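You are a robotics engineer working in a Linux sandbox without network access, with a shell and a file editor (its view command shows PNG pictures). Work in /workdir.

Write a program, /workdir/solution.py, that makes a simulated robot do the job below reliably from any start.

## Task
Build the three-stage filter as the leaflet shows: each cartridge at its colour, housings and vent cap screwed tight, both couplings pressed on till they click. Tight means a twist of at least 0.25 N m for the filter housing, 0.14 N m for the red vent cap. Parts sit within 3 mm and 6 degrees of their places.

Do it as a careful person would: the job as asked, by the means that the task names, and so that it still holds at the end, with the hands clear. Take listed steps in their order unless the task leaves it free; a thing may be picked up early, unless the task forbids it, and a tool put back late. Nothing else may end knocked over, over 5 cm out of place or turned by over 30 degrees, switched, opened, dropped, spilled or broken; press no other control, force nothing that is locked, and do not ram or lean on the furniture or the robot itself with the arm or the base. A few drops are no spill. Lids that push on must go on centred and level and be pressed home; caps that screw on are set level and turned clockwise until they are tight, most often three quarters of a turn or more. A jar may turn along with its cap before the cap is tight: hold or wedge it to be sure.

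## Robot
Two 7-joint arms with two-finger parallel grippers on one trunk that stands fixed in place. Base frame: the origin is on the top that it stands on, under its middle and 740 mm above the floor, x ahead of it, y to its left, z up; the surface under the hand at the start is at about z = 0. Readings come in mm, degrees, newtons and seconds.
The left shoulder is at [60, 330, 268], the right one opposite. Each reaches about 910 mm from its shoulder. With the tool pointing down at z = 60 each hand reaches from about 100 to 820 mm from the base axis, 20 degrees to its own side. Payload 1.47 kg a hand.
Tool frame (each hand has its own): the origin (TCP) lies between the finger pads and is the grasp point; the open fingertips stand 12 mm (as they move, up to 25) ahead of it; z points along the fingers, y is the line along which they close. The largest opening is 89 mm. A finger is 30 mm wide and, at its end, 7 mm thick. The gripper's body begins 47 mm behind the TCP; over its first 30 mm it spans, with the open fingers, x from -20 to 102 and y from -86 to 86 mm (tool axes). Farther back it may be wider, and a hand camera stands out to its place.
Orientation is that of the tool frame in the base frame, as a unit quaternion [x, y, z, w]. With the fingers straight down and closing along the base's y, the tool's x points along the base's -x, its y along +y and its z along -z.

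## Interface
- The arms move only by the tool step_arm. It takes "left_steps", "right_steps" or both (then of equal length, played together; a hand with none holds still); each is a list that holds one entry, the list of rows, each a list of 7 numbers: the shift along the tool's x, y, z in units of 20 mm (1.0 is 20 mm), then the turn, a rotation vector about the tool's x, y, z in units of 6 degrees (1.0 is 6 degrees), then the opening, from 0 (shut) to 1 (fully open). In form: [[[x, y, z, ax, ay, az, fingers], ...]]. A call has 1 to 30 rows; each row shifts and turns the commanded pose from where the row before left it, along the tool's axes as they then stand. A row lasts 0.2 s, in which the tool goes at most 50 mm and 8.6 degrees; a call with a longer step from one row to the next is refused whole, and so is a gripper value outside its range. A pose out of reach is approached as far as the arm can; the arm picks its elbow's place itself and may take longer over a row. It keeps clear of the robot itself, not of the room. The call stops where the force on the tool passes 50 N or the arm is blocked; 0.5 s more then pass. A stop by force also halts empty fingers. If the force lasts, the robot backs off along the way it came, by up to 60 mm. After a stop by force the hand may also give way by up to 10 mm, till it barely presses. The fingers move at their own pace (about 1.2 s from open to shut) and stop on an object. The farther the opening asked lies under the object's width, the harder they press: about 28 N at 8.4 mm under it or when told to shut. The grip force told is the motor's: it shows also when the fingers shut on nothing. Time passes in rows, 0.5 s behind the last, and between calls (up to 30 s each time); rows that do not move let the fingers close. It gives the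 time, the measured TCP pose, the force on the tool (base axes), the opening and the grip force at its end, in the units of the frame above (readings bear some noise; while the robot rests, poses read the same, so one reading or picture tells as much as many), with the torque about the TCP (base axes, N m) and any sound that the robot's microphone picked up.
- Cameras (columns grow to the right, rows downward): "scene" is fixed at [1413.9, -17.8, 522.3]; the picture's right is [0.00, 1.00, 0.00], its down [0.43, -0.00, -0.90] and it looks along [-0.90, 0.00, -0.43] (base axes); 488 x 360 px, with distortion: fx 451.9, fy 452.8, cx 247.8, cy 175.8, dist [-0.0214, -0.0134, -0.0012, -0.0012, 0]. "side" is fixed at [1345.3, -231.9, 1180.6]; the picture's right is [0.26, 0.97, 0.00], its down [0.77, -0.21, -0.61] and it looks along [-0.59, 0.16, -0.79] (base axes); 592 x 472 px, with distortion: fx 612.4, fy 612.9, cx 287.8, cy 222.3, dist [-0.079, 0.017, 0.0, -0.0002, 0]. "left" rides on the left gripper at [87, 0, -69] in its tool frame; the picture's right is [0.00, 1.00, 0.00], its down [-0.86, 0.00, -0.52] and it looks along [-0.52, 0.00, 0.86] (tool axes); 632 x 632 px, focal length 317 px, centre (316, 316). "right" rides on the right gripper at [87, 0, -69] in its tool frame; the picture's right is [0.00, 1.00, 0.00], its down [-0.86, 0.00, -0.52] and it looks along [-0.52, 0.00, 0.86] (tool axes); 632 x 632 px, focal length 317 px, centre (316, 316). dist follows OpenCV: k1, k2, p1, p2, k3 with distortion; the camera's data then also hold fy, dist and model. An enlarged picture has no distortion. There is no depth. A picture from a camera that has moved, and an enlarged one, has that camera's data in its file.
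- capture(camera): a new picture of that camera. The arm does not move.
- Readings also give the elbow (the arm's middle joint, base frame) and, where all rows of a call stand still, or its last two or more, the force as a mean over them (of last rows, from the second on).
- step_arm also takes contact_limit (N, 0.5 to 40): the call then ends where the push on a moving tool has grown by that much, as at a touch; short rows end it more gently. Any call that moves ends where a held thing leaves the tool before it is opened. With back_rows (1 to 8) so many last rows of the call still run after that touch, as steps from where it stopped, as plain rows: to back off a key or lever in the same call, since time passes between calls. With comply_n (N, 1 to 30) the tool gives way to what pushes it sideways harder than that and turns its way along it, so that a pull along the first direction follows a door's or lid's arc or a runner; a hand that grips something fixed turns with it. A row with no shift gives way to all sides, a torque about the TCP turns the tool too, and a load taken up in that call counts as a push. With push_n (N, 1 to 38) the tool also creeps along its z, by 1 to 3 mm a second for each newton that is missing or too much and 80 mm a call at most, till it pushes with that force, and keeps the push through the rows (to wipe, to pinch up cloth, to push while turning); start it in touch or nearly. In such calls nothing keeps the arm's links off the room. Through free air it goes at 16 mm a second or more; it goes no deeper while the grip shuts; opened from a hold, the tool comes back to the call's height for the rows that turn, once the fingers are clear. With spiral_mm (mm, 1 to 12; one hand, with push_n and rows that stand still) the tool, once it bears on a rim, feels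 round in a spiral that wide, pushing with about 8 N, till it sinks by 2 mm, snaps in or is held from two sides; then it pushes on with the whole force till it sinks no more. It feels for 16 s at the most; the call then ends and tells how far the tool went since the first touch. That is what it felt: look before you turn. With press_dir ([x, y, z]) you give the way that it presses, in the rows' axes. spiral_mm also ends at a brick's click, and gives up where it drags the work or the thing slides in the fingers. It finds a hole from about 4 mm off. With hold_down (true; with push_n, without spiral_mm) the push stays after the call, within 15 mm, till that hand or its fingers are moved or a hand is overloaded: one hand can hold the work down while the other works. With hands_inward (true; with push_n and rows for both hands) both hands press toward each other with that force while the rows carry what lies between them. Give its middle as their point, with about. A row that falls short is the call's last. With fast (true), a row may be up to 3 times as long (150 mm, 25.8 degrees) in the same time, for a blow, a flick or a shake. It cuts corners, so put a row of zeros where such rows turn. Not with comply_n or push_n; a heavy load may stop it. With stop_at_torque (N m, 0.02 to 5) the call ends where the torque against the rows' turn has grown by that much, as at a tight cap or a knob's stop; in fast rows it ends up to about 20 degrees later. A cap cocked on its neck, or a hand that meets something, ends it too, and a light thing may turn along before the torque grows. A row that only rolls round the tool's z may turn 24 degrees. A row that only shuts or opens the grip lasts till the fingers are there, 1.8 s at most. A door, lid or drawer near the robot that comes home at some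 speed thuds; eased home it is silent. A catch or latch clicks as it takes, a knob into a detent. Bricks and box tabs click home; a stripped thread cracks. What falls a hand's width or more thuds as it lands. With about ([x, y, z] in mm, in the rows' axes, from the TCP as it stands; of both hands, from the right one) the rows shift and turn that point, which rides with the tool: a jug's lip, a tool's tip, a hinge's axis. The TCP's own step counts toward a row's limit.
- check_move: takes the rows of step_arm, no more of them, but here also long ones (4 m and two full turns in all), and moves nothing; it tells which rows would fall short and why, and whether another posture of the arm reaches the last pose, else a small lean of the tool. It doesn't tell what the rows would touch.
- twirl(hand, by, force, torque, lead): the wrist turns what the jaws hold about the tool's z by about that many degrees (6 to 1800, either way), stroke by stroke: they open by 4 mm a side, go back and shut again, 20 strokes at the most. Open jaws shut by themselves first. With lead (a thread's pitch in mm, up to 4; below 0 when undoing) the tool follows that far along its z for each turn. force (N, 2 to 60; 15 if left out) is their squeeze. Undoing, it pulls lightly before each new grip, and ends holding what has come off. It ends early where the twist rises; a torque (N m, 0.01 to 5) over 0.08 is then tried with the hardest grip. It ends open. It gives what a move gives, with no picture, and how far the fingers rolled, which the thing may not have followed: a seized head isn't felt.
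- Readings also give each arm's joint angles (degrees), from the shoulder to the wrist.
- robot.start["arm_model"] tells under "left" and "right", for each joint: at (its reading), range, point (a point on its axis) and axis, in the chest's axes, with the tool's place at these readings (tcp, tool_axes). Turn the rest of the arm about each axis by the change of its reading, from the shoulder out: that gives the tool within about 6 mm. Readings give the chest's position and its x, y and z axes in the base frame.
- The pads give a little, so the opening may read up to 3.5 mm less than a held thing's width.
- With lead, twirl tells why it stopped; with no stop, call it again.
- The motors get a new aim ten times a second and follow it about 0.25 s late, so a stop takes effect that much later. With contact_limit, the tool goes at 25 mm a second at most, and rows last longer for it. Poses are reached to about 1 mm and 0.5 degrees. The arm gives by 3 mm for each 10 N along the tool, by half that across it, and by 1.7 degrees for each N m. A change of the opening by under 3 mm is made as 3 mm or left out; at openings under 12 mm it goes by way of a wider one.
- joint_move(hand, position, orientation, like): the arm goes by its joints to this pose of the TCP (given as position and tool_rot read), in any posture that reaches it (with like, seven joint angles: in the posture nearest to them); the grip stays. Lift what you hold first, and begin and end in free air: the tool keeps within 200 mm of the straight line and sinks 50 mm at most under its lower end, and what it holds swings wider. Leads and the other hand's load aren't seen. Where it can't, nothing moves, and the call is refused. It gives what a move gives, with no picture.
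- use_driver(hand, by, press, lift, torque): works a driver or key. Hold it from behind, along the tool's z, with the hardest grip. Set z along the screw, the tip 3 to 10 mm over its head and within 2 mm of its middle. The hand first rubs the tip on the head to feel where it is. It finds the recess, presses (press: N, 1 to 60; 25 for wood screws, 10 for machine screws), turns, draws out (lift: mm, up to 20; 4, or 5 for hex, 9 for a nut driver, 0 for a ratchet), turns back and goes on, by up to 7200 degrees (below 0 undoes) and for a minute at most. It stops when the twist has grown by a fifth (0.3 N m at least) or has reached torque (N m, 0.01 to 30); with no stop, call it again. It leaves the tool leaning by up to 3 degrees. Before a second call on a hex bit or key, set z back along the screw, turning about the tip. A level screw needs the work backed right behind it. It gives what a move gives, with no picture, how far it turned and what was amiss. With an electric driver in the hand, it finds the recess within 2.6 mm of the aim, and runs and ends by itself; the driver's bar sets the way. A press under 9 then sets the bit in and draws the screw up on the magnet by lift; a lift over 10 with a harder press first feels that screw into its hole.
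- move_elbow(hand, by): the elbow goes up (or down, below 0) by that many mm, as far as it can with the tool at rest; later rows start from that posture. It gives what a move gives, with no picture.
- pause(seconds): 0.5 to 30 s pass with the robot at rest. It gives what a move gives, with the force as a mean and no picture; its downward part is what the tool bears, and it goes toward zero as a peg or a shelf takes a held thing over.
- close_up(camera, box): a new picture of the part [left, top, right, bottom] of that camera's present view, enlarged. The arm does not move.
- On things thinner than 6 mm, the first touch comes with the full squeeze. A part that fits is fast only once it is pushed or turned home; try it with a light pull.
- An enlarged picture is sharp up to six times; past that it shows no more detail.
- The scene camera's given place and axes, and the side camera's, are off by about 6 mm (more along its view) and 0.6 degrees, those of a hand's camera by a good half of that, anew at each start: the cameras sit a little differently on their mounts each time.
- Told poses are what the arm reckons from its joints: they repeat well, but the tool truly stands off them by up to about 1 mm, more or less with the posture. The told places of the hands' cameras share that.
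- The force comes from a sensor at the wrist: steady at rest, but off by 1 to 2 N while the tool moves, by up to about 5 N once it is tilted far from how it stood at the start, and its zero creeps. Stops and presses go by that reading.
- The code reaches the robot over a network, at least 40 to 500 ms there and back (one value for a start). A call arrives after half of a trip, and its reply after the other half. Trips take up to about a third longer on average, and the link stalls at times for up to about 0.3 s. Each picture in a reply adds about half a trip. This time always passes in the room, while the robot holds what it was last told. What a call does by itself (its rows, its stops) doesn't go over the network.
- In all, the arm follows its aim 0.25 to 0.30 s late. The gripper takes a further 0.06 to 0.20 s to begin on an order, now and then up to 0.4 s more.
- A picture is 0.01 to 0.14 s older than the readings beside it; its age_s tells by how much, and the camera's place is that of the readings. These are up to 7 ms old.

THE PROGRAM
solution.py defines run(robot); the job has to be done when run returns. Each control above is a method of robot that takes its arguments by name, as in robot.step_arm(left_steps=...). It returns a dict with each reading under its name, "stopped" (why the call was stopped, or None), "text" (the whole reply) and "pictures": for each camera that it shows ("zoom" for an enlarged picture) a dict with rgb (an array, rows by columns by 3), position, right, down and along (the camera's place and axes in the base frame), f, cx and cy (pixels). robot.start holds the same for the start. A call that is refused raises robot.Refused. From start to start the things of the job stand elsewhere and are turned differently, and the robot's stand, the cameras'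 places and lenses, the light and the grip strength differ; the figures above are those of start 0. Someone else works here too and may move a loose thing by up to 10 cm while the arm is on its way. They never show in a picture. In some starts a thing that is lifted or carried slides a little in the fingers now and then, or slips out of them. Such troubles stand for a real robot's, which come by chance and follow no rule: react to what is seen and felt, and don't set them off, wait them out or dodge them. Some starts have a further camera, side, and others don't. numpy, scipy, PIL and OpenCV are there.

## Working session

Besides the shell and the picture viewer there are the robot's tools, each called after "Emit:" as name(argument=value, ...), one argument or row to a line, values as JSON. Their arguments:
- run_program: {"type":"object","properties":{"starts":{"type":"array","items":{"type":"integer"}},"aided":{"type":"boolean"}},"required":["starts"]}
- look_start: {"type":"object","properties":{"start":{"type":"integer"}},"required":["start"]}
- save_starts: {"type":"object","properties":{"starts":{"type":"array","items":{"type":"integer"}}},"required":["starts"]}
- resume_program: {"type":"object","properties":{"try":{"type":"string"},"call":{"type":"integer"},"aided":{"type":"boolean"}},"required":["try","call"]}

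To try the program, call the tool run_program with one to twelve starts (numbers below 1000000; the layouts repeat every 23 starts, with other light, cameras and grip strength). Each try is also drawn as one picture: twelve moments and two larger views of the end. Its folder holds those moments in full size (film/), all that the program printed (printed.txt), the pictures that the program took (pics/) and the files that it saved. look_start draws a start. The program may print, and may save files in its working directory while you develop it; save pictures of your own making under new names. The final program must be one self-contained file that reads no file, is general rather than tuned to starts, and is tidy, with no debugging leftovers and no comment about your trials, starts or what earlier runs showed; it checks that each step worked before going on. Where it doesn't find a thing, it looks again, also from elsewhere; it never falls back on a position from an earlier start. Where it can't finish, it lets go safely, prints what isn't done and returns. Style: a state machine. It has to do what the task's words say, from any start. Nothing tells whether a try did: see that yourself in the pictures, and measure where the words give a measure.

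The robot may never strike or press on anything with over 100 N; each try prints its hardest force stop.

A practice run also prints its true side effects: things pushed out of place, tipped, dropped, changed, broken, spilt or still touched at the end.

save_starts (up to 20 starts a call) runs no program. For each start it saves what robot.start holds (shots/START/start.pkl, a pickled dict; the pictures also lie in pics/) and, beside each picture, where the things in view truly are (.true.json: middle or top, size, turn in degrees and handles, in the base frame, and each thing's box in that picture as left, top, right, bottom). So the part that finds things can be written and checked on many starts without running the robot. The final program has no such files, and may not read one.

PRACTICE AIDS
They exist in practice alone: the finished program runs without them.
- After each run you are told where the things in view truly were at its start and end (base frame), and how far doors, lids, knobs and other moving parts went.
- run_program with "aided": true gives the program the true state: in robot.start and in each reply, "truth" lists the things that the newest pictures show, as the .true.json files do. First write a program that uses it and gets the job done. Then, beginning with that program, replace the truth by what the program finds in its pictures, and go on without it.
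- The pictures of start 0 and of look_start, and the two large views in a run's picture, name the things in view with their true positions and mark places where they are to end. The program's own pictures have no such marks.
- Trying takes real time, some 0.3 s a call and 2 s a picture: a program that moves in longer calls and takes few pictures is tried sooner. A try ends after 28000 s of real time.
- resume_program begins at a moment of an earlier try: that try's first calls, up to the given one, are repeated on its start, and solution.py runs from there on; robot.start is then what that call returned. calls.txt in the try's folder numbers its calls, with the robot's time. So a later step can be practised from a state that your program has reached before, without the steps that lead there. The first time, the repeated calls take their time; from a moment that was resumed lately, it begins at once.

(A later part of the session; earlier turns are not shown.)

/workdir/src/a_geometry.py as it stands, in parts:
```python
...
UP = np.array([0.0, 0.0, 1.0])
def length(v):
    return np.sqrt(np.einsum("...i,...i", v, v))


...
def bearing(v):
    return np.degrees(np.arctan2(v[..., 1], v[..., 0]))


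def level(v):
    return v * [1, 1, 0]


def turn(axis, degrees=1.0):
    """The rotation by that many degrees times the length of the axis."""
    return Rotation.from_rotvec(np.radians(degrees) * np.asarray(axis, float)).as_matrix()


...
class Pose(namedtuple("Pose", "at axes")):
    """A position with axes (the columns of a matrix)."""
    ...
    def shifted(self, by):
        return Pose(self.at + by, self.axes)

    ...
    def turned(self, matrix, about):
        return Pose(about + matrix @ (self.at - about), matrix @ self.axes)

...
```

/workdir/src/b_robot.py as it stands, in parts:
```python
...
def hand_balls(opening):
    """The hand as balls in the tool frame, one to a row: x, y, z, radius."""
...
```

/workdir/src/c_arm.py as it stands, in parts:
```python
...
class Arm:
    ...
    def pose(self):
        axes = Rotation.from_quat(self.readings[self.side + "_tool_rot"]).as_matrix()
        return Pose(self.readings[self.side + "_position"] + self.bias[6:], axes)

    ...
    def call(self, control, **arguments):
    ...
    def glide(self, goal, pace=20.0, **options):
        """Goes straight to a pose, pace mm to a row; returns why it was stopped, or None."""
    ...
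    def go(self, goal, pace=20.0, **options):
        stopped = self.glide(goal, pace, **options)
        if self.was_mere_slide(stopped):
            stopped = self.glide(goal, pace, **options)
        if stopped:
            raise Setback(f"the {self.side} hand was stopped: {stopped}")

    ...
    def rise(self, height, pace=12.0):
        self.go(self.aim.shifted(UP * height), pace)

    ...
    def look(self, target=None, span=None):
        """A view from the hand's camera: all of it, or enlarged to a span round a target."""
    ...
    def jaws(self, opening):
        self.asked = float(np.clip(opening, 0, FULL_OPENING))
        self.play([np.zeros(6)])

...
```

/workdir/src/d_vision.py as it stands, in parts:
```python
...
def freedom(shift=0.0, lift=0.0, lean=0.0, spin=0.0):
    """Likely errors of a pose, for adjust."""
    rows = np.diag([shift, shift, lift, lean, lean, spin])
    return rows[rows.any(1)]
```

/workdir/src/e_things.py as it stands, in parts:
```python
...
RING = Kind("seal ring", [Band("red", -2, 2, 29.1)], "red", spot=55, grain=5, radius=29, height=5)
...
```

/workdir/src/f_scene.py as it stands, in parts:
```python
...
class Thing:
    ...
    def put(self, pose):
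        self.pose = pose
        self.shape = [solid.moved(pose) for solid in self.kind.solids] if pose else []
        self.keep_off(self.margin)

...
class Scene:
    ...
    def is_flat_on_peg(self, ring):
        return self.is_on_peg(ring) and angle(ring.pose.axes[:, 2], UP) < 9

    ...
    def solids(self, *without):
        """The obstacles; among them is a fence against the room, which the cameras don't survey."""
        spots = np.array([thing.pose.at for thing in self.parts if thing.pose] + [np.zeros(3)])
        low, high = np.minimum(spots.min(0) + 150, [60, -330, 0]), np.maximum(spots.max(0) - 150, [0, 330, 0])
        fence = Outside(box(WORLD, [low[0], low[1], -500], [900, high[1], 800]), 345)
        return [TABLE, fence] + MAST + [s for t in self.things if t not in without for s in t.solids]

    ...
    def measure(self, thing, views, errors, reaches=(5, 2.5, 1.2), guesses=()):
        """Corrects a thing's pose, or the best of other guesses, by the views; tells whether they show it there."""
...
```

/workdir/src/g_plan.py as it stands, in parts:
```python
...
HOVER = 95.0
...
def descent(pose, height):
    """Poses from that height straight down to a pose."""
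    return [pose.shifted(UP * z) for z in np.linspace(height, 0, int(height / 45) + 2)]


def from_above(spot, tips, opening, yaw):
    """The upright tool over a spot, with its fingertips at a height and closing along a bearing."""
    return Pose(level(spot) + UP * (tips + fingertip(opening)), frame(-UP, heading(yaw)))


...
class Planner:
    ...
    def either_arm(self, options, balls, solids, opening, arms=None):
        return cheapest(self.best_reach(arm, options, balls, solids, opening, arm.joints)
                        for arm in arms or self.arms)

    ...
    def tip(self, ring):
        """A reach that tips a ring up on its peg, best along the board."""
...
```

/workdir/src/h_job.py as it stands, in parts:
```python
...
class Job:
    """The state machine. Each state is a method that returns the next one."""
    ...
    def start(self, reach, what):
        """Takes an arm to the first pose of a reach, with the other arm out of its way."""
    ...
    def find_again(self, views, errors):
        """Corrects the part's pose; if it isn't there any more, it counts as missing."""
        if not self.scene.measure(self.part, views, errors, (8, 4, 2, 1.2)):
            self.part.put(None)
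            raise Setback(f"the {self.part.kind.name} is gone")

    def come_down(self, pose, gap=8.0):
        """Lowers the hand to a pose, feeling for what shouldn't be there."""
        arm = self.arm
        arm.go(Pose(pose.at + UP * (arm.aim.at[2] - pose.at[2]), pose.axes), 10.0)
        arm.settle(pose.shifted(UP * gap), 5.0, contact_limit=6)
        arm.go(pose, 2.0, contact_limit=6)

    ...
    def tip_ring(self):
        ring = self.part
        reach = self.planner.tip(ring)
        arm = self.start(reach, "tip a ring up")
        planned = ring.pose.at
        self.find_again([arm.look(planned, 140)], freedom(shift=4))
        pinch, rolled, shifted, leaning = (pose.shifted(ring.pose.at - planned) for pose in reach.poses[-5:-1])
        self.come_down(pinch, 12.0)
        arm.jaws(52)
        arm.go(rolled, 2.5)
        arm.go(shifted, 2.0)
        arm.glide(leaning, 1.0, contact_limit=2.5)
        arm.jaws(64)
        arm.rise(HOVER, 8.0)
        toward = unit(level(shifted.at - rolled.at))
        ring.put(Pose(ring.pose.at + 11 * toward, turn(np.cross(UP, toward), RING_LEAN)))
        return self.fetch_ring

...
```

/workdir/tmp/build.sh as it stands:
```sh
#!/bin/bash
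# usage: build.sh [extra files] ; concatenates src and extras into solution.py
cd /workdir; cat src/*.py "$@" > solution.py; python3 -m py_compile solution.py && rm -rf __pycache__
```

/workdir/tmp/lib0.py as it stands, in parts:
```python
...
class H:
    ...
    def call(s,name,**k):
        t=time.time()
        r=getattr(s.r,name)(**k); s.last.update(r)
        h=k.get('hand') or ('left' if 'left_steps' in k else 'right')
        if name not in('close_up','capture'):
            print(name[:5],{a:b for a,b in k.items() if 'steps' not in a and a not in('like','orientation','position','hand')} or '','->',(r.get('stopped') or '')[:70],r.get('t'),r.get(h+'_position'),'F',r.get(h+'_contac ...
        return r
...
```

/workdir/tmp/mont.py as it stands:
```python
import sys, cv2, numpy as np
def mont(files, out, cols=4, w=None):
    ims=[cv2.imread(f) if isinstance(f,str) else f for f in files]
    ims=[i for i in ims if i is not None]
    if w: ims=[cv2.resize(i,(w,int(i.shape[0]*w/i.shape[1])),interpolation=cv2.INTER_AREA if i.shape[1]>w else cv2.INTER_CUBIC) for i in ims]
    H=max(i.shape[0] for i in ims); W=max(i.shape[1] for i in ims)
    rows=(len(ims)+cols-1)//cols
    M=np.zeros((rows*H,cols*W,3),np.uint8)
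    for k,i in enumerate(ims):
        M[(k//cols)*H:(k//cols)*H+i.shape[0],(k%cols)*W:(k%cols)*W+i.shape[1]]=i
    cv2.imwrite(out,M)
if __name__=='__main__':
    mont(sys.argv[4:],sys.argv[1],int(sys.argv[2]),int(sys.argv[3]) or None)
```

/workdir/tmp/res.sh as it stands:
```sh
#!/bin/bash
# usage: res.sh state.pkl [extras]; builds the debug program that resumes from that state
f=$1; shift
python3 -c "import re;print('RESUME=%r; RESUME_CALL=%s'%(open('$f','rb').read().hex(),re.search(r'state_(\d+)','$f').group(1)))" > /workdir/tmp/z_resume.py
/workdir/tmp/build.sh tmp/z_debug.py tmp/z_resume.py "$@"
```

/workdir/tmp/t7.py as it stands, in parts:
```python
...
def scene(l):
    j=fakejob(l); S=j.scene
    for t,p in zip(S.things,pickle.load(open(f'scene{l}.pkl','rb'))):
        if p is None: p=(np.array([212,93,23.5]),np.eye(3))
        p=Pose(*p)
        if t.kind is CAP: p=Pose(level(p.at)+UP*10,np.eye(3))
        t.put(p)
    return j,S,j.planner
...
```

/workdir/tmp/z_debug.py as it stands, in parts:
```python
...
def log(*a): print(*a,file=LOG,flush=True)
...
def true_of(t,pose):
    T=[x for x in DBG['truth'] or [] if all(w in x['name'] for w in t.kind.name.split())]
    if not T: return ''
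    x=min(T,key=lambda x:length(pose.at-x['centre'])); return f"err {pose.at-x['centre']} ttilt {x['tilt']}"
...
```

View /workdir/tmp/m.png

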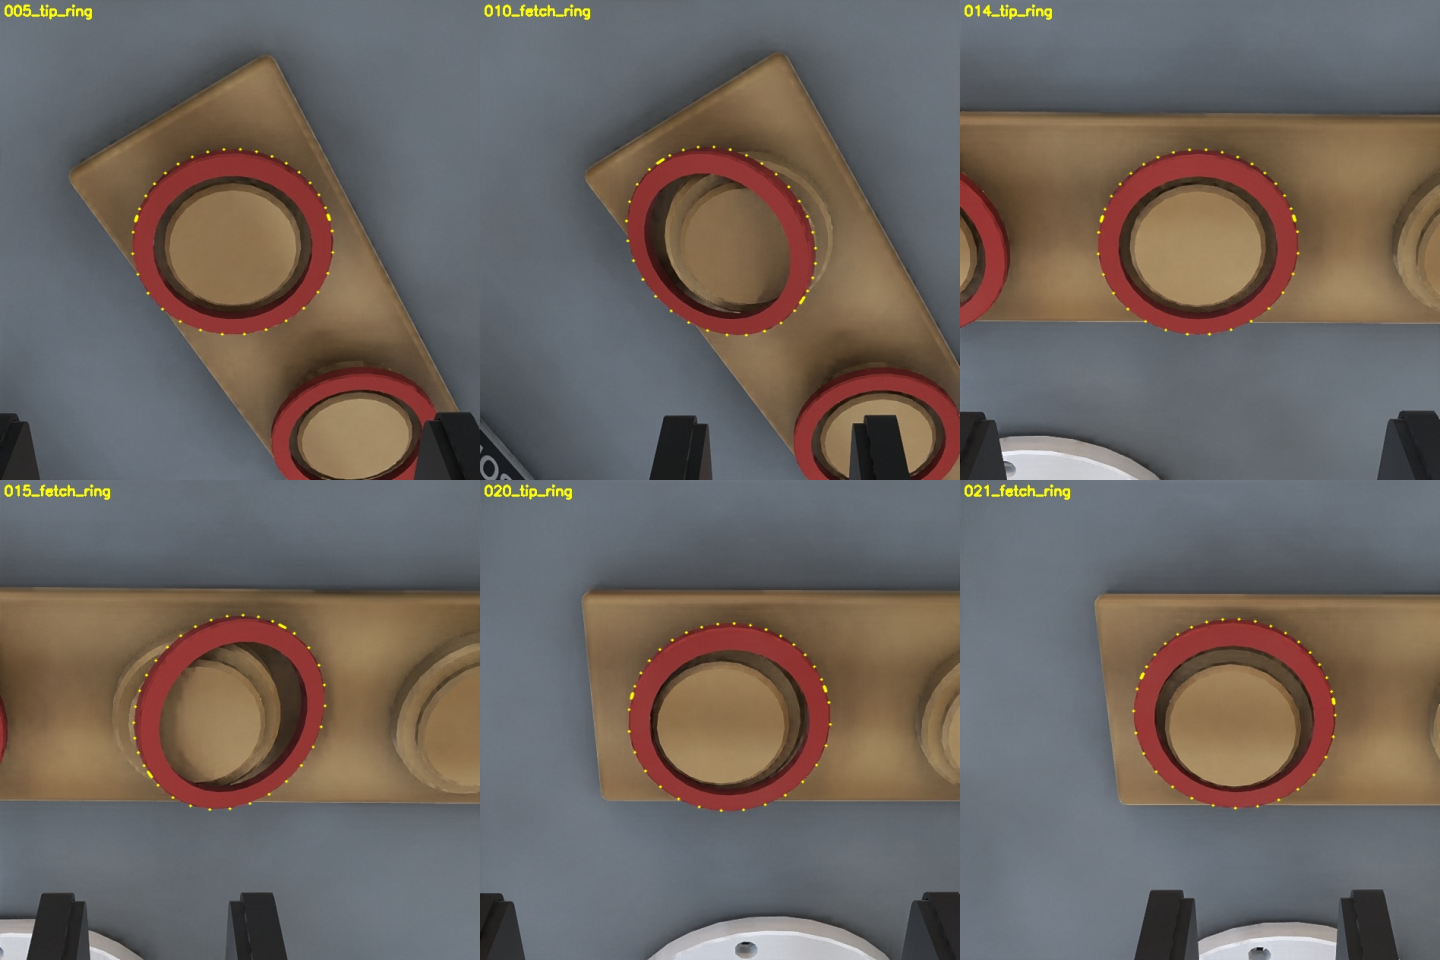

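```bash
cd /workdir && ls runs/051_start34/state_* | head -5 && cat > tmp/z_exp.py <<'EOF'

def _tip(self):
  rings=[p for p in self.scene.parts if p.kind is RING]; k=0
  for asked in ASKED:
    for _ in range(3):
        self.part=ring=rings[k%3]; k+=1
        reach = self.planner.tip(ring)
        arm = self.start(reach, "tip a ring up")
        planned = ring.pose.at
        ok=self.scene.measure(ring,[arm.look(planned, 140)], freedom(shift=4,lift=.5,lean=4),(8,4,2,1.2))
        if ok and self.scene.is_flat_on_peg(ring): break
    else: return None
    ring.put(Pose(level(ring.pose.at)+UP*21.3,np.eye(3)))
    pinch=reach.poses[-5].shifted(level(ring.pose.at - planned)).shifted(-UP*DEEP)
    self.come_down(pinch, 12.0)
    R=lambda:(arm.opening,arm.readings[arm.side+'_gripper_force'])
    arm.jaws(asked); seq=[R()]
    arm.call('pause',seconds=1.0); seq.append(R()); seq.append('lift')
    goal=arm.aim.shifted(UP*10)
    for _ in range(3):
        if not arm.glide(goal,5.0): break
    seq.append(R())
    for _ in range(8): arm.call('pause',seconds=0.5); seq.append(R())
    v=arm.look(ring.pose.at,120); cv2.imwrite(f'x_{asked}.jpg',v.rgb[...,::-1])
    log('ASKED',asked,seq,true_of(ring,ring.pose))
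    arm.glide(pinch.shifted(UP*0.5),3.0); arm.jaws(66); arm.rise(HOVER, 8.0)
  return None
Job.tip_ring=_tip
ASKED=[57.6,56.8,55.5,54,50,40,0]; DEEP=2
EOF
tmp/res.sh runs/051_start34/$(ls runs/051_start34 | grep state_ | sort -t_ -k2 -n | sed -n 2p) tmp/z_exp.py; ls runs/051_start34 | grep state_ | sort -t_ -k2 -n | head -3
```

```text
runs/051_start34/state_117.pkl
runs/051_start34/state_165.pkl
runs/051_start34/state_196.pkl
runs/051_start34/state_203.pkl
runs/051_start34/state_226.pkl
state_64.pkl
state_74.pkl
state_117.pkl
```

```bash
cd /workdir && tmp/res.sh runs/051_start34/state_117.pkl tmp/z_exp.py
```

```text
(no output)
```

Emit:
resume_program(
  try="051_start34",
  call=117,
  aided=true,
)

```text
start 34: the program ran to its end; ended at 521 s after 121 calls; force stops 0; side effects: none; picture: runs/052_start34/film.png
truly, at the start (base frame, mm): red seal ring middle [366.0, -100.0, 21.0], turned -15.0 degrees; white sediment cartridge middle [77.0, -168.0, 42.0], turned 14.0 degrees; red seal ring middle [448.0, -123.0, 21.0], turned -15.0 degrees; black carbon cartridge middle [226.0, -52.0, 42.0], turned 143.0 degrees; red seal ring middle [530.0, -146.0, 21.0], turned -15.0 degrees; orange ceramic cartridge middle [187.0, 126.0, 42.0], turned 125.0 degrees; filter housing middle [880.0, -25.0, 29.0], turned 114.0 degrees; filter housing middle [798.0, -168.0, 29.0], turned 122.0 degrees; filter housing middle [756.0, -29.0, 29.0], turned -16.0 degrees; blue hose coupling middle [180.0, 36.0, 13.0], turned -136.0 degrees; green hose coupling middle [148.0, -19.0, 24.0], turned 8.0 degrees; red vent cap middle [624.0, -145.0, 10.0], turned 34.0 degrees; filter leaflet middle [416.0, 319.0, 133.0], turned 5.0 degrees; seal board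 middle [448.0, -123.0, 11.0], turned -15.0 degrees
truly, at the end (base frame, mm): red seal ring middle [358.0, -97.0, 19.0], turned -11.0 degrees; white sediment cartridge middle [77.0, -168.0, 42.0], turned 14.0 degrees; red seal ring middle [444.0, -129.0, 19.0], turned -21.0 degrees; black carbon cartridge middle [226.0, -52.0, 42.0], turned 143.0 degrees; red seal ring middle [521.0, -142.0, 19.0], turned -25.0 degrees; orange ceramic cartridge middle [187.0, 126.0, 42.0], turned 125.0 degrees; filter housing middle [880.0, -25.0, 29.0], turned 114.0 degrees; filter housing middle [798.0, -168.0, 29.0], turned 122.0 degrees; filter housing middle [756.0, -29.0, 29.0], turned -16.0 degrees; blue hose coupling middle [180.0, 36.0, 13.0], turned -136.0 degrees; green hose coupling middle [148.0, -19.0, 24.0], turned 8.0 degrees; red vent cap middle [607.0, 60.0, 56.0], turned 43.0 degrees; seal board middle [449.0, -122.0, 11.0], turned -16.0 degrees; filter leaflet middle [416.0, 319.0, 133.0], turned 5.0 degrees
```

```bash
cd /workdir && grep ASKED runs/052_start34/log.txt | cut -c1-330; ls runs/052_start34/x_*; python3 tmp/mont.py tmp/m.png 4 380 runs/052_start34/x_*.jpg
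```

```text
ASKED 57.6 [(58.4, 1.7), (58.4, 2.2), 'lift', (57.6, 0.0), (57.6, 0.0), (57.6, 0.0), (57.6, 0.0), (57.6, 0.1), (57.6, 0.0), (57.6, 0.1), (57.6, 0.0), (57.6, 0.0)] err [0.7 0.5 0.3] ttilt 0
ASKED 56.8 [(57.6, 2.4), (57.6, 2.2), 'lift', (56.4, 0.0), (56.4, 0.0), (56.4, 0.1), (56.4, 0.1), (56.4, 0.0), (56.4, 0.0), (56.4, 0.1), (56.4, 0.0), (56.4, 0.2)] err [1.1 1.1 0.3] ttilt 0
ASKED 55.5 [(58.4, 10.6), (58.4, 10.0), 'lift', (54.0, 0.1), (54.0, 0.1), (54.0, 0.0), (54.0, 0.1), (54.0, 0.0), (54.0, 0.1), (54.0, 0.1), (54.0, 0.0), (54.0, 0.2)] err [ 1.3 -0.2  0.3] ttilt 0
ASKED 54 [(58.4, 16.4), (58.4, 16.1), 'lift', (54.8, 0.1), (54.8, 0.0), (54.8, 0.2), (54.8, 0.1), (54.8, 0.0), (54.8, 0.0), (54.8, 0.0), (54.8, 0.1), (54.8, 0.1)] err [ 2.4 -0.7  0.3] ttilt 2
runs/052_start34/x_54.jpg
runs/052_start34/x_55.5.jpg
runs/052_start34/x_56.8.jpg
runs/052_start34/x_57.6.jpg
```

View /workdir/tmp/m.png

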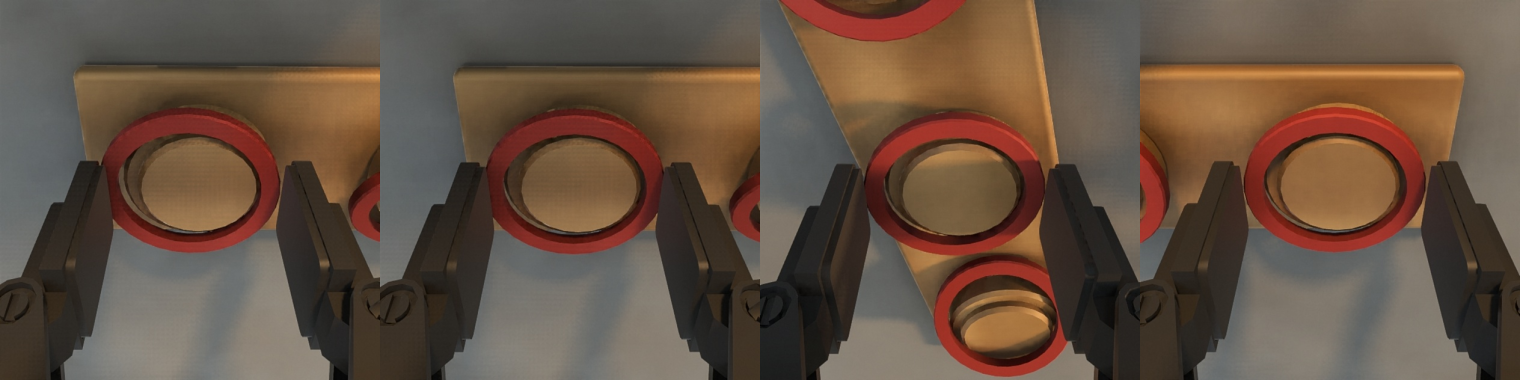

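```bash
cd /workdir && cat > tmp/z_exp.py <<'EOF'

def scoop(centre, toward, side, alpha, opening=60):
    up=from_above(centre+toward*opening/2, 0, opening, bearing(side*toward))
    tool=up.turned(turn(np.cross(toward,UP),alpha), level(centre))
    return [tool.shifted(r*toward+z*UP) for r,z in PATH]
def _tip(self):
  rings=[p for p in self.scene.parts if p.kind is RING]
  for ring,(alpha,off,dz,flip) in zip(rings,CASES):
    self.part=ring
    toward=flip*self.scene.board.pose.axes[:,0]
    opts=[(0.,descent(P[0],HOVER)+P[1:]) for P in (scoop(ring.pose.at,toward,s,alpha) for s in (1,-1))]
    reach=self.planner.either_arm(opts,hand_balls(60),self.scene.solids(*rings,self.scene.board),60)
    arm = self.start(reach, "tip a ring up")
    planned = ring.pose.at
    self.find_again([arm.look(planned, 140)], freedom(shift=4))
    true=lambda:min((x for x in DBG['truth'] if 'ring' in x['name']),key=lambda x:length(ring.pose.at-x['centre']))
    board=lambda:[np.array(x['centre']) for x in DBG['truth'] if 'board' in x['name']]
    c0=np.array(true()['centre']); b0=board()
    P=[p.shifted(level(c0 - planned)+off*toward+dz*UP) for p in reach.poses[-len(PATH):]]
    self.come_down(P[0], 12.0)
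    o=arm.pose.at-arm.bias[6:]-P[0].at+off*toward+dz*UP
    for p in P[1:]: arm.go(p,PACE)
    arm.rise(HOVER, 8.0)
    v=arm.look(ring.pose.at,140); cv2.imwrite(f'x_{alpha}_{off}_{dz}.jpg',v.rgb[...,::-1]); d=true()['centre']-c0
    log('CASE',arm.side,alpha,'off %.1f dz %.1f'%(o@toward,o[2]),'-> moved',d@toward,d@np.cross(UP,toward),'z',true()['centre'][2],'tilt',true()['tilt'],'board',[(b-a)@toward for a,b in zip(b0,board())])
  return None
Job.tip_ring=_tip
PATH=[(-33,17),(-23.5,17),(-21.5,22),(-13.5,24.5),(-18,27)]; PACE=2.0
CASES=[(20,0,0,1),(10,0,0,1),(30,0,0,-1)]
EOF
tmp/res.sh runs/051_start34/state_117.pkl tmp/z_exp.py
```

```text
(no output)
```

Emit:
resume_program(
  try="051_start34",
  call=117,
  aided=true,
)

```text
start 34: the program ran to its end; ended at 647 s after 174 calls; force stops 0; side effects: none; picture: runs/053_start34/film.png
truly, at the start (base frame, mm): red seal ring middle [366.0, -100.0, 21.0], turned -15.0 degrees; white sediment cartridge middle [77.0, -168.0, 42.0], turned 14.0 degrees; red seal ring middle [448.0, -123.0, 21.0], turned -15.0 degrees; black carbon cartridge middle [226.0, -52.0, 42.0], turned 143.0 degrees; red seal ring middle [530.0, -146.0, 21.0], turned -15.0 degrees; orange ceramic cartridge middle [187.0, 126.0, 42.0], turned 125.0 degrees; filter housing middle [880.0, -25.0, 29.0], turned 114.0 degrees; filter housing middle [798.0, -168.0, 29.0], turned 122.0 degrees; filter housing middle [756.0, -29.0, 29.0], turned -16.0 degrees; blue hose coupling middle [180.0, 36.0, 13.0], turned -136.0 degrees; green hose coupling middle [148.0, -19.0, 24.0], turned 8.0 degrees; red vent cap middle [624.0, -145.0, 10.0], turned 34.0 degrees; filter leaflet middle [416.0, 319.0, 133.0], turned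 5.0 degrees; seal board middle [448.0, -123.0, 11.0], turned -15.0 degrees
truly, at the end (base frame, mm): red seal ring middle [306.0, -84.0, 21.0], turned -16.0 degrees; white sediment cartridge middle [77.0, -168.0, 42.0], turned 14.0 degrees; red seal ring middle [381.0, -105.0, 20.0], turned -14.0 degrees; black carbon cartridge middle [226.0, -52.0, 42.0], turned 143.0 degrees; red seal ring middle [456.0, -124.0, 19.0], turned -26.0 degrees; orange ceramic cartridge middle [187.0, 126.0, 42.0], turned 125.0 degrees; filter housing middle [880.0, -25.0, 29.0], turned 114.0 degrees; filter housing middle [798.0, -168.0, 29.0], turned 122.0 degrees; filter housing middle [756.0, -29.0, 29.0], turned -16.0 degrees; blue hose coupling middle [180.0, 36.0, 13.0], turned -136.0 degrees; green hose coupling middle [148.0, -19.0, 24.0], turned 8.0 degrees; red vent cap middle [607.0, 60.0, 56.0], turned 43.0 degrees
_tip: the seal ring is gone
_tip: no arm can tip a ring up
_tip: the seal ring is gone
_tip: no arm can tip a ring up
_tip: the seal ring is gone
not done: the seal ring at (-90.0, 0.0) on the manifold
not done: the seal ring at (0.0, 0.0) on the manifold
not done: the seal ring at (90.0, 0.0) on the manifold
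not done: the white cartridge at (-90.0, 0.0) on the manifold
not done: the black cartridge at (0.0, 0.0) on the manifold
not done: the orange cartridge at (90.0, 0.0) on the manifold
not done: the housing at (-90.0, 0.0) on the manifold
not done: the housing at (0.0, 0.0) on the manifold
not done: the housing at (90.0, 0.0) on the manifold
not done: the blue coupling at (-200.0, -12.0) on the manifold
not done: the green coupling at (200.0, -12.0) on the manifold
```

```bash
cd /workdir && d=$(ls -d runs/* | tail -1); grep -v joint_move $d/log.txt | cut -c1-150 | tail -42; python3 tmp/mont.py tmp/m.png 3 400 $d/x_*.jpg
```

```text
    #222 step_arm right [ 513.4 -141.9  141.9] F [-0.3  0.4  0.1] o 69.6  
    #223 step_arm right [ 513.2 -142.   237.8] F [-0.2  0.4  0.4] o 69.6  
choose call 223 t=522 cpu=15 wall=166 
survey call 223 t=522 cpu=15 wall=166 seal ring
    #239 step_arm right [ 207.9 -187.5  528.7] F [-0.6  0.4  0.1] o 88.4  
  manifold [449.9  40.3   0. ] -0.02 [[-1.11, -0.67, 1.45, -0.14, -0.17, 0.3, -1.01, -1.09, -0.41], [-1.79, -0.76, -4.95, -0.14, 0.04, 0.03, 1.01, 1.0
look_further call 250 t=558 cpu=29 wall=210 seal ring
choose call 250 t=558 cpu=29 wall=210 
    #253 step_arm right [ 492.  -135.8  141.6] F [-0.2  0.1  0. ] o 59.6  
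  007_choose seal ring ok=True sc=0.53 at [ 479.6 -130.2   21.3] tilt 0.0 moved [-0.4  2.   0. ] 0.0 err [-0.4  0.8  2.3] ttilt 18
    #257 step_arm right [ 490.6 -135.1  141.7] F [-0.4  0.2 -0.2] o 59.6  
    #258 step_arm right [ 490.2 -135.    59.1] F [-0.3  0.  -0.1] o 59.6  
    #259 step_arm right [ 491.1 -135.5   49. ] F [-0.3 -0.3  2.6] o 59.6  
    #260 step_arm right [ 483.1 -133.    49.6] F [ 1.2 -0.6  3.1] o 59.6  
    #261 step_arm right [ 479.  -132.2   51.7] F [-0.4  0.2 -0.2] o 59.6  
    #262 step_arm right [ 471.7 -130.2   54.4] F [-0.3  0.   0. ] o 59.6  
    #263 step_arm right [ 476.1 -131.    57.8] F [-0.3  0.3  0. ] o 59.6  
    #264 step_arm right [ 476.  -131.3  152.4] F [-0.3  0.  -0.3] o 59.6  
CASE right 20 off 0.0 dz 2.2 -> moved 14.824090920153052 -1.116390787778065 z 19.0 tilt 18 board [np.float64(10.437399180660396)]
  008_choose seal ring ok=True sc=0.86 at [ 395.6 -108.6   21.3] tilt 0.0 moved [-9.6  3.6  0. ] 0.0 err [-0.4  0.4  1.3] ttilt 3
    #271 step_arm right [ 401.8 -112.2  137.3] F [-0.2 -0.2 -0.1] o 59.6  
    #272 step_arm right [ 401.2 -112.    54.6] F [-0.4  0.   0. ] o 59.6  
    #273 step_arm right [ 401.7 -112.    43.1] F [-0.3 -0.2 -0.1] o 59.6  
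    #274 step_arm right [ 392.7 -109.4   43.5] F [-0.1 -0.1 -0.1] o 59.6  
    #275 step_arm right [ 390.9 -109.    48.1] F [-0.4 -0.2 -0.1] o 59.6  
    #276 step_arm right [ 383.1 -106.6   50.8] F [ 0.1 -0.1  0.5] o 59.6  
    #277 step_arm right [ 387.5 -108.3   53.2] F [-0.5 -0.2  0. ] o 59.6  
    #278 step_arm right [ 387.7 -108.1  148.4] F [-0.7 -0.1 -0.1] o 59.6  
CASE right 10 off 0.8 dz 0.4 -> moved 15.523766228972784 0.11261468911290962 z 20.0 tilt 12 board [np.float64(12.366079966371103)]
recover call 280 t=624 cpu=30 wall=263 seal ring
    #281 step_arm right [ 387.4 -108.1  147.9] F [-0.7 -0.1 -0.2] o 69.6  
    #282 step_arm right [ 387.3 -108.6  240.9] F [-0.4 -0.1  0.1] o 69.6  
choose call 282 t=630 cpu=30 wall=267 
    #284 step_arm right [ 490.9 -133.3  141.7] F [-0.3  0.   0. ] o 59.6  
  009_choose seal ring ok=False sc=0.02 at [ 479.6 -130.2   21.3] tilt 0.0 moved [0. 0. 0.] 0.0 err [23.6 -6.2  2.3] ttilt 18
recover call 287 t=635 cpu=30 wall=271 seal ring
    #288 step_arm right [ 490.9 -133.3  141.7] F [-0.4 -0.2  0.2] o 69.6  
    #289 step_arm right [ 491.1 -133.5  236.5] F [-0.8 -0.3  0. ] o 69.6  
choose call 289 t=642 cpu=30 wall=276 
withdraw call 289 t=642 cpu=30 wall=276 seal ring
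finish call 291 t=647 cpu=30 wall=279 seal ring
END 291
```

```bash
cd /workdir; grep -E 'CASE|SETBACK' runs/053_start34/log.txt | sed 's/np.float64//g' | cut -c1-170; grep -v joint_move runs/053_start34/log.txt | cut -c1-130 | sed -n 2,24p; ls runs/053_start34/x_*
```

```text
CASE right 20 off 0.6 dz 0.6 -> moved 16.75173409135269 -0.6159585478034283 z 20.0 tilt 13 board [(10.436958658655971)]
CASE right 10 off 0.8 dz 1.3 -> moved 12.366549677877751 0.2616277213555963 z 20.0 tilt 2 board [(7.27957094230761)]
CASE right 20 off 0.3 dz 1.2 -> moved 15.786059913203156 -0.8946018202308555 z 19.0 tilt 18 board [(10.17464649006849)]
CASE right 10 off -0.2 dz 0.7 -> moved 11.401747210315508 -0.012670914038089953 z 20.0 tilt 2 board [(12.366802841512314)]
CASE right 20 off 0.0 dz 2.2 -> moved 14.824090920153052 -1.116390787778065 z 19.0 tilt 18 board [(10.437399180660396)]
CASE right 10 off 0.8 dz 0.4 -> moved 15.523766228972784 0.11261468911290962 z 20.0 tilt 12 board [(12.366079966371103)]
    #124 step_arm right [ 540.9 -150.   142. ] F [-0.1  0.4  0.1] o 59.6  
  001_choose seal ring ok=True sc=0.87 at [ 529.9 -145.4   21.3] tilt 0.0 moved [0.4 1.1 0. ] 0.0 err [-0.1  0.6  0.3] ttilt 0
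    #128 step_arm right [ 540.9 -150.   142. ] F [-0.2  0.4  0. ] o 59.6  
    #129 step_arm right [ 540.5 -150.6   59.1] F [-0.2  0.2  0.2] o 59.6  
    #130 step_arm right [ 540.5 -150.6   47.4] F [-0.1  0.3  0.2] o 59.6  
    #131 step_arm right [ 531.2 -147.7   47.7] F [0.6 0.3 0. ] o 59.6  
    #132 step_arm right [ 529.3 -147.    51.9] F [0.1 0.3 0.1] o 59.6  
    #133 step_arm right [ 521.4 -144.7   54.6] F [-0.1  0.3  0. ] o 59.6  
    #134 step_arm right [ 525.6 -146.8   57.9] F [-0.1  0.6  0.1] o 59.6  
    #135 step_arm right [ 526.  -146.2  152.6] F [0.  0.3 0.3] o 59.6  
CASE right 20 off 0.6 dz 0.6 -> moved 16.75173409135269 -0.6159585478034283 z 20.0 tilt 13 board [np.float64(10.436958658655971)]
  002_choose seal ring ok=True sc=0.86 at [ 438.4 -120.    21.3] tilt 0.0 moved [-9.2  3.8  0. ] 0.0 err [-0.6  0.   0.3] ttilt 0
    #142 step_arm right [ 444.8 -122.8  137.7] F [-0.2  0.4  0.4] o 59.6  
    #143 step_arm right [ 444.3 -123.1   55.1] F [-0.1  0.3  0.5] o 59.6  
    #144 step_arm right [ 444.7 -123.    44. ] F [-0.3  0.3  0.1] o 59.6  
    #145 step_arm right [ 435.9 -120.5   43.6] F [0.3 0.1 0.2] o 59.6  
    #146 step_arm right [ 433.4 -120.4   48.7] F [-0.2  0.2  0. ] o 59.6  
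    #147 step_arm right [ 425.9 -117.9   50.9] F [-0.2  0.1  0.1] o 59.6  
    #148 step_arm right [ 429.9 -118.9   53. ] F [-0.2  0.3 -0.1] o 59.6  
    #149 step_arm right [ 430.3 -118.8  148.9] F [-0.4  0.2  0. ] o 59.6  
CASE right 10 off 0.8 dz 1.3 -> moved 12.366549677877751 0.2616277213555963 z 20.0 tilt 2 board [np.float64(7.27957094230761)]
  003_choose seal ring ok=False sc=-0.00 at [ 365.9 -100.9   21.3] tilt 0.0 moved [0. 0. 0.] 0.0 err [16.9 -4.9  0.3] ttilt 0
recover call 155 t=394 cpu=1 wall=60 seal ring
runs/053_start34/x_10_0_0.jpg
runs/053_start34/x_20_0_0.jpg
```

```bash
cd /workdir && cat > tmp/z_exp.py <<'EOF'

def scoop(centre, toward, side, alpha, opening=60):
    up=from_above(centre+toward*opening/2, 0, opening, bearing(side*toward))
    tool=up.turned(turn(np.cross(toward,UP),alpha), level(centre))
    return [tool.shifted(r*toward+z*UP) for r,z in PATH]
def _tip(self):
  rings=[p for p in self.scene.parts if p.kind is RING]
  true=lambda:min((x for x in DBG['truth'] if 'ring' in x['name']),key=lambda x:length(ring.pose.at-x['centre']))
  board=lambda:[np.array(x['centre']) for x in DBG['truth'] if 'board' in x['name']]
  for ring,(alpha,off,dz,flip) in zip(rings,CASES):
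   try:
    self.part=ring
    toward=flip*self.scene.board.pose.axes[:,0]
    opts=[(0.,descent(P[0],HOVER)+P[1:]) for P in (scoop(ring.pose.at,toward,s,alpha) for s in (1,-1))]
    reach=self.planner.either_arm(opts,hand_balls(60),self.scene.solids(*rings,self.scene.board),60)
    arm = self.start(reach, "tip a ring up")
    planned = ring.pose.at
    arm.look()
    c0=np.array(true()['centre']); b0=board()
    P=[p.shifted(level(c0 - planned)+off*toward+dz*UP) for p in reach.poses[-len(PATH):]]
    self.come_down(P[0], 12.0)
    o=arm.pose.at-arm.bias[6:]-P[0].at+off*toward+dz*UP
    for p in P[1:]: arm.go(p,PACE)
    arm.rise(HOVER, 8.0)
    v=arm.look(); d=true()['centre']-c0
    log('CASE',arm.side,alpha,'off %.1f dz %.1f'%(o@toward,o[2]),'-> moved %.1f %.1f'%(d@toward,d@np.cross(UP,toward)),'tilt',true()['tilt'],'board',['%.1f'%((b-a)@toward) for a,b in zip(b0,board())])
   except Setback as e: log('CASE',e)
  return None
Job.tip_ring=_tip
Job.finish=lambda s:None
PATH=[(-33,16.5),(-24.5,16.5),(-22,24),(-13.5,24.5),(-18,27)]; PACE=2.0
CASES=[(20,0,0,1),(30,0,0,1),(40,0,0,1)]
EOF
tmp/res.sh runs/051_start34/state_117.pkl tmp/z_exp.py
```

```text
(no output)
```

Emit:
resume_program(
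  try="051_start34",
  call=117,
  aided=true,
)

```text
start 34: the program ran to its end; ended at 414 s after 48 calls; force stops 0; side effects: none; picture: runs/054_start34/film.png
truly, at the start (base frame, mm): red seal ring middle [366.0, -100.0, 21.0], turned -15.0 degrees; white sediment cartridge middle [77.0, -168.0, 42.0], turned 14.0 degrees; red seal ring middle [448.0, -123.0, 21.0], turned -15.0 degrees; black carbon cartridge middle [226.0, -52.0, 42.0], turned 143.0 degrees; red seal ring middle [530.0, -146.0, 21.0], turned -15.0 degrees; orange ceramic cartridge middle [187.0, 126.0, 42.0], turned 125.0 degrees; filter housing middle [880.0, -25.0, 29.0], turned 114.0 degrees; filter housing middle [798.0, -168.0, 29.0], turned 122.0 degrees; filter housing middle [756.0, -29.0, 29.0], turned -16.0 degrees; blue hose coupling middle [180.0, 36.0, 13.0], turned -136.0 degrees; green hose coupling middle [148.0, -19.0, 24.0], turned 8.0 degrees; red vent cap middle [624.0, -145.0, 10.0], turned 34.0 degrees; filter leaflet middle [416.0, 319.0, 133.0], turned 5.0 degrees; seal board middle [448.0, -123.0, 11.0], turned -15.0 degrees
truly, at the end (base frame, mm): red seal ring middle [339.0, -92.0, 19.0], turned -18.0 degrees; white sediment cartridge middle [77.0, -168.0, 42.0], turned 14.0 degrees; red seal ring middle [423.0, -117.0, 19.0], turned -21.0 degrees; black carbon cartridge middle [226.0, -52.0, 42.0], turned 143.0 degrees; red seal ring middle [511.0, -141.0, 20.0], turned -16.0 degrees; orange ceramic cartridge middle [187.0, 126.0, 42.0], turned 125.0 degrees; filter housing middle [880.0, -25.0, 29.0], turned 114.0 degrees; filter housing middle [798.0, -168.0, 29.0], turned 122.0 degrees; filter housing middle [756.0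, -29.0, 29.0], turned -16.0 degrees; blue hose coupling middle [180.0, 36.0, 13.0], turned -136.0 degrees; green hose coupling middle [148.0, -19.0, 24.0], turned 8.0 degrees; red vent cap middle [607.0, 60.0, 56.0], turned 43.0 degrees; seal board middle [433.0, -119.0, 11.0], turned -16.0 degrees; filter leaflet middle [416.0, 319.0, 133.0], turned 5.0 degrees
```

```bash
cd /workdir && d=$(ls -d runs/* | tail -1); grep CASE $d/log.txt | cut -c1-150
```

```text
CASE right 20 off 0.9 dz 0.9 -> moved 8.2 0.2 tilt 3 board ['4.1']
CASE right 30 off 0.9 dz 1.0 -> moved 12.4 0.3 tilt 0 board ['8.2']
CASE right 40 off 0.7 dz 0.5 -> moved 15.8 -0.9 tilt 18 board ['3.2']
```

```bash
cd /workdir && sed -i 's/^PATH=.*/PATH=[(-33,16),(-24.5,16),(-22.5,24.5),(-14,25.5),(-19,27)]; PACE=2.0/; s/^CASES=.*/CASES=[(42,-2.8,-0.7,1),(42,1.5,-0.7,1),(42,-0.8,1.0,1)]/' tmp/z_exp.py && tmp/res.sh runs/051_start34/state_117.pkl tmp/z_exp.py
```

```text
(no output)
```

Emit:
resume_program(
  try="051_start34",
  call=117,
  aided=true,
)

```text
start 34: the program ran to its end; ended at 416 s after 48 calls; force stops 0; side effects: none; picture: runs/055_start34/film.png
truly, at the start (base frame, mm): red seal ring middle [366.0, -100.0, 21.0], turned -15.0 degrees; white sediment cartridge middle [77.0, -168.0, 42.0], turned 14.0 degrees; red seal ring middle [448.0, -123.0, 21.0], turned -15.0 degrees; black carbon cartridge middle [226.0, -52.0, 42.0], turned 143.0 degrees; red seal ring middle [530.0, -146.0, 21.0], turned -15.0 degrees; orange ceramic cartridge middle [187.0, 126.0, 42.0], turned 125.0 degrees; filter housing middle [880.0, -25.0, 29.0], turned 114.0 degrees; filter housing middle [798.0, -168.0, 29.0], turned 122.0 degrees; filter housing middle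 [756.0, -29.0, 29.0], turned -16.0 degrees; blue hose coupling middle [180.0, 36.0, 13.0], turned -136.0 degrees; green hose coupling middle [148.0, -19.0, 24.0], turned 8.0 degrees; red vent cap middle [624.0, -145.0, 10.0], turned 34.0 degrees; filter leaflet middle [416.0, 319.0, 133.0], turned 5.0 degrees; seal board middle [448.0, -123.0, 11.0], turned -15.0 degrees
truly, at the end (base frame, mm): red seal ring middle [342.0, -94.0, 20.0], turned -17.0 degrees; white sediment cartridge middle [77.0, -168.0, 42.0], turned 14.0 degrees; red seal ring middle [421.0, -116.0, 19.0], turned -22.0 degrees; black carbon cartridge middle [226.0, -52.0, 42.0], turned 143.0 degrees; red seal ring middle [503.0, -138.0, 19.0], turned -24.0 degrees; orange ceramic cartridge middle [187.0, 126.0, 42.0], turned 125.0 degrees; filter housing middle [880.0, -25.0, 29.0], turned 114.0 degrees; filter housing middle [798.0, -168.0, 29.0], turned 122.0 degrees; filter housing middle [756.0, -29.0, 29.0], turned -16.0 degrees; blue hose coupling middle [180.0, 36.0, 13.0], turned -136.0 degrees; green hose coupling middle [148.0, -19.0, 24.0], turned 8.0 degrees; red vent cap middle [607.0, 60.0, 56.0], turned 43.0 degrees; seal board middle [431.0, -118.0, 11.0], turned -16.0 degrees; filter leaflet middle [416.0, 319.0, 133.0], turned 5.0 degrees
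```

```bash
cd /workdir && d=$(ls -d runs/* | tail -1); grep CASE $d/log.txt | cut -c1-150; grep step_arm $d/log.txt | cut -c1-100 | sed -n 2,10p
```

```text
CASE right 42 off -1.7 dz -0.2 -> moved 10.4 -0.3 tilt 0 board ['6.3']
CASE right 42 off 2.0 dz 0.5 -> moved 15.5 0.1 tilt 17 board ['5.1']
CASE right 42 off 0.1 dz 1.4 -> moved 13.6 -0.4 tilt 14 board ['6.3']
    #126 step_arm right [ 555.4 -154.4  146.3] F [-0.1  0.9 -0.5] o 59.6  
    #127 step_arm right [ 555.1 -154.4   63. ] F [ 0.2  0.3 -0.4] o 59.6  
    #128 step_arm right [ 555.  -154.3   51.3] F [ 0.2  0.5 -0.1] o 59.6  
    #129 step_arm right [ 547.2 -152.5   51.4] F [ 0.   0.5 -0.2] o 59.6  
    #130 step_arm right [ 545.6 -151.8   60.3] F [ 0.   0.6 -0.2] o 59.6  
    #131 step_arm right [ 537.4 -148.9   61.6] F [ 0.8  0.2 -0.1] o 59.6  
    #132 step_arm right [ 541.9 -151.    62.7] F [ 0.3  0.8 -0.3] o 59.6  
    #133 step_arm right [ 542.1 -151.1  157.3] F [ 0.2  0.5 -0.3] o 59.6  
    #142 step_arm right [ 462.8 -128.1  146.7] F [ 0.2  0.8 -0.3] o 59.6  
```

```bash
cd /workdir && python3 tmp/rg.py 03? 040 041 | cut -c5-150 | awk '{print}' | tail -50
```

```text
start23 005 r bear   -2 off -1.4 -1.3 z 48.6 o [66.0, 66.0, 66.0, 66.0, 58.3, 56.3, 58.3] z [49.5, 49.6, 37.4, 37.8, 43.5, 38.1] Fz [-0.1, 0.0, -0
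start23 011 r bear   -8 off -1.1 -1.9 z 49.3 o [66.0, 66.0, 58.3, 57.6, 58.3] z [37.0, 37.3, 42.7, 37.9] Fz [0.0, 0.0, 0.1, 1.6, 0.0] -> 18
start23 017 r bear   -5 off -1.3 -1.4 z 48.5 o [66.4, 66.4, 66.4, 66.4, 58.3, 57.2, 58.3] z [48.9, 50.0, 38.5, 37.7, 42.9, 38.7] Fz [-0.5, -0.2, -
start24 005 l bear -171 off -0.3 -1.1 z 48.3 o [66.0, 66.0, 66.0, 66.0, 58.5, 57.1, 58.5] z [49.5, 49.0, 37.0, 37.2, 42.7, 38.1] Fz [0.1, 0.2, 0.2
start24 011 r bear -166 off -0.4  0.2 z 48.2 o [65.6, 65.6, 65.6, 65.6, 58.5, 58.5, 58.5] z [49.4, 47.6, 36.4, 36.7, 40.5, 36.8] Fz [-0.1, -0.2, -
start23 005 r bear   -6 off -1.1 -2.1 z 37.7 o [58.3, 57.2, 58.3] z [42.8, 37.2] Fz [2.1, 3.7, 1.6] -> 18
start23 010 r bear   -7 off -1.8 -1.3 z 37.1 o [66.0, 58.3, 56.8, 58.3] z [37.2, 43.1, 37.7] Fz [-0.1, 0.4, 2.4, 0.3] -> 18
start23 015 r bear   -8 off -1.2 -1.5 z 36.2 o [58.3, 56.1, 58.3] z [41.7, 37.2] Fz [1.1, 0.2, 0.0] -> 18
start24 005 r bear -172 off -0.1  1.4 z 37.1 o [58.5, 56.1, 58.5] z [41.5, 38.3] Fz [0.7, -0.4, 2.3] -> 18
start24 010 r bear -172 off -0.1  0.9 z 36.5 o [58.5, 57.1, 58.5] z [41.5, 36.6] Fz [0.2, 0.8, 0.1] -> 17
start24 015 r bear -171 off  0.8  1.0 z 36.8 o [58.5, 56.1, 58.5] z [41.6, 37.9] Fz [0.2, -0.3, 2.2] -> 17
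start25 005 l bear -161 off -1.1  0.1 z 37.5 o [65.9, 58.3, 57.5, 58.3] z [37.7, 42.8, 37.9] Fz [0.0, 0.7, 1.5, 0.0] -> 18
start25 010 l bear -161 off -1.6  0.2 z 37.5 o [65.9, 58.3, 57.2, 58.3] z [37.6, 42.4, 38.0] Fz [0.2, 0.3, 1.0, -0.1] -> 18
start25 015 l bear   19 off  1.4 -0.8 z 37.4 o [65.6, 58.3, 58.3, 58.3] z [37.6, 42.1, 37.4] Fz [-0.1, -0.1, 0.1, -0.3] -> 17
start27 005 r bear -164 off -0.6 -1.6 z 36.5 o [58.2, 57.9, 58.2] z [41.2, 37.7] Fz [0.3, -0.2, 1.8] -> 18
start23 005 r bear  -98 off  1.3 -0.7 z 36.2 o [58.3, 55.7, 58.3] z [42.0, 37.6] Fz [0.5, 2.1, 1.1] -> 19
start23 010 r bear  172 off  1.9  1.9 z 36.7 o [66.0, 58.3, 58.3, 58.3] z [37.2, 41.6, 37.8] Fz [0.1, 0.5, 0.1, 0.3] -> 17
start23 017 r bear   -4 off -0.9 -1.9 z 36.5 o [58.3, 57.2, 58.3] z [42.2, 36.8] Fz [0.1, 2.1, -0.2] -> 18
start25 007 l bear -160 off -1.1  0.5 z 36.7 o [58.3, 57.5, 58.3] z [41.6, 36.9] Fz [0.4, 0.9, -0.4] -> 17
start25 012 l bear -163 off -2.0  0.1 z 37.0 o [58.3, 57.2, 58.3] z [41.8, 37.4] Fz [0.3, 1.8, -0.3] -> 18
start25 017 l bear -161 off -1.3  0.5 z 36.7 o [58.3, 56.7, 58.3] z [41.8, 37.9] Fz [0.5, 1.4, -0.2] -> 18
start27 007 r bear -163 off  0.2 -1.3 z 36.9 o [58.2, 58.2, 58.2] z [41.3, 36.8] Fz [0.4, -0.2, 0.2] -> 18
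start27 012 r bear -165 off -0.8 -1.2 z 36.8 o [58.2, 57.3, 58.2] z [41.7, 37.1] Fz [0.0, 0.3, -0.3] -> 17
start27 019 r bear   18 off  0.2  1.2 z 37.1 o [58.2, 57.3, 58.2] z [41.3, 37.8] Fz [0.3, 1.5, 2.3] -> 17
start28 005 r bear   -5 off -0.1 -0.1 z 36.8 o [58.3, 56.1, 58.1, 58.3] z [41.7, 41.5, 39.0] Fz [0.3, 1.7, 0.0, 4.1] -> 18
start28 012 r bear   -6 off -0.9  0.0 z 37.3 o [58.3, 58.3, 58.3] z [41.5, 37.5] Fz [2.5, -0.3, 0.5] -> 18
start28 017 r bear  174 off  0.0 -0.4 z 37.1 o [58.3, 56.8, 58.3] z [41.5, 38.0] Fz [0.3, -0.2, 2.8] -> 17
start29 005 r bear  179 off  1.6 -1.4 z 37.0 o [66.0, 58.4, 58.0, 58.4] z [37.3, 42.0, 37.7] Fz [-0.1, 0.2, -0.2, -0.2] -> 18
start29 010 r bear  177 off  0.5 -0.4 z 38.3 o [58.4, 56.0, 58.4] z [43.3, 38.8] Fz [0.2, 0.7, 0.3] -> 18
start29 015 r bear   -4 off -0.0  1.8 z 38.3 o [58.4, 56.8, 58.4] z [43.7, 39.0] Fz [0.3, 1.2, -0.1] -> 18
start30 005 r bear   56 off -1.0  0.9 z 37.0 o [57.7, 56.0, 57.7, 58.0] z [41.7, 41.4, 38.3] Fz [0.5, 1.8, 1.5, 3.1] -> 14
start30 014 r bear  177 off  1.1 -0.7 z 37.1 o [58.3, 56.3, 58.3, 58.3] z [41.5, 41.3, 38.1] Fz [2.7, 0.4, 0.1, 2.6] -> 18
start30 025 r bear  175 off  0.6  0.5 z 36.8 o [65.5, 58.3, 56.3, 56.8, 58.3] z [37.0, 40.8, 41.0, 38.5] Fz [-0.3, 2.4, 0.1, 0.0, 3.4] -> 17
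```

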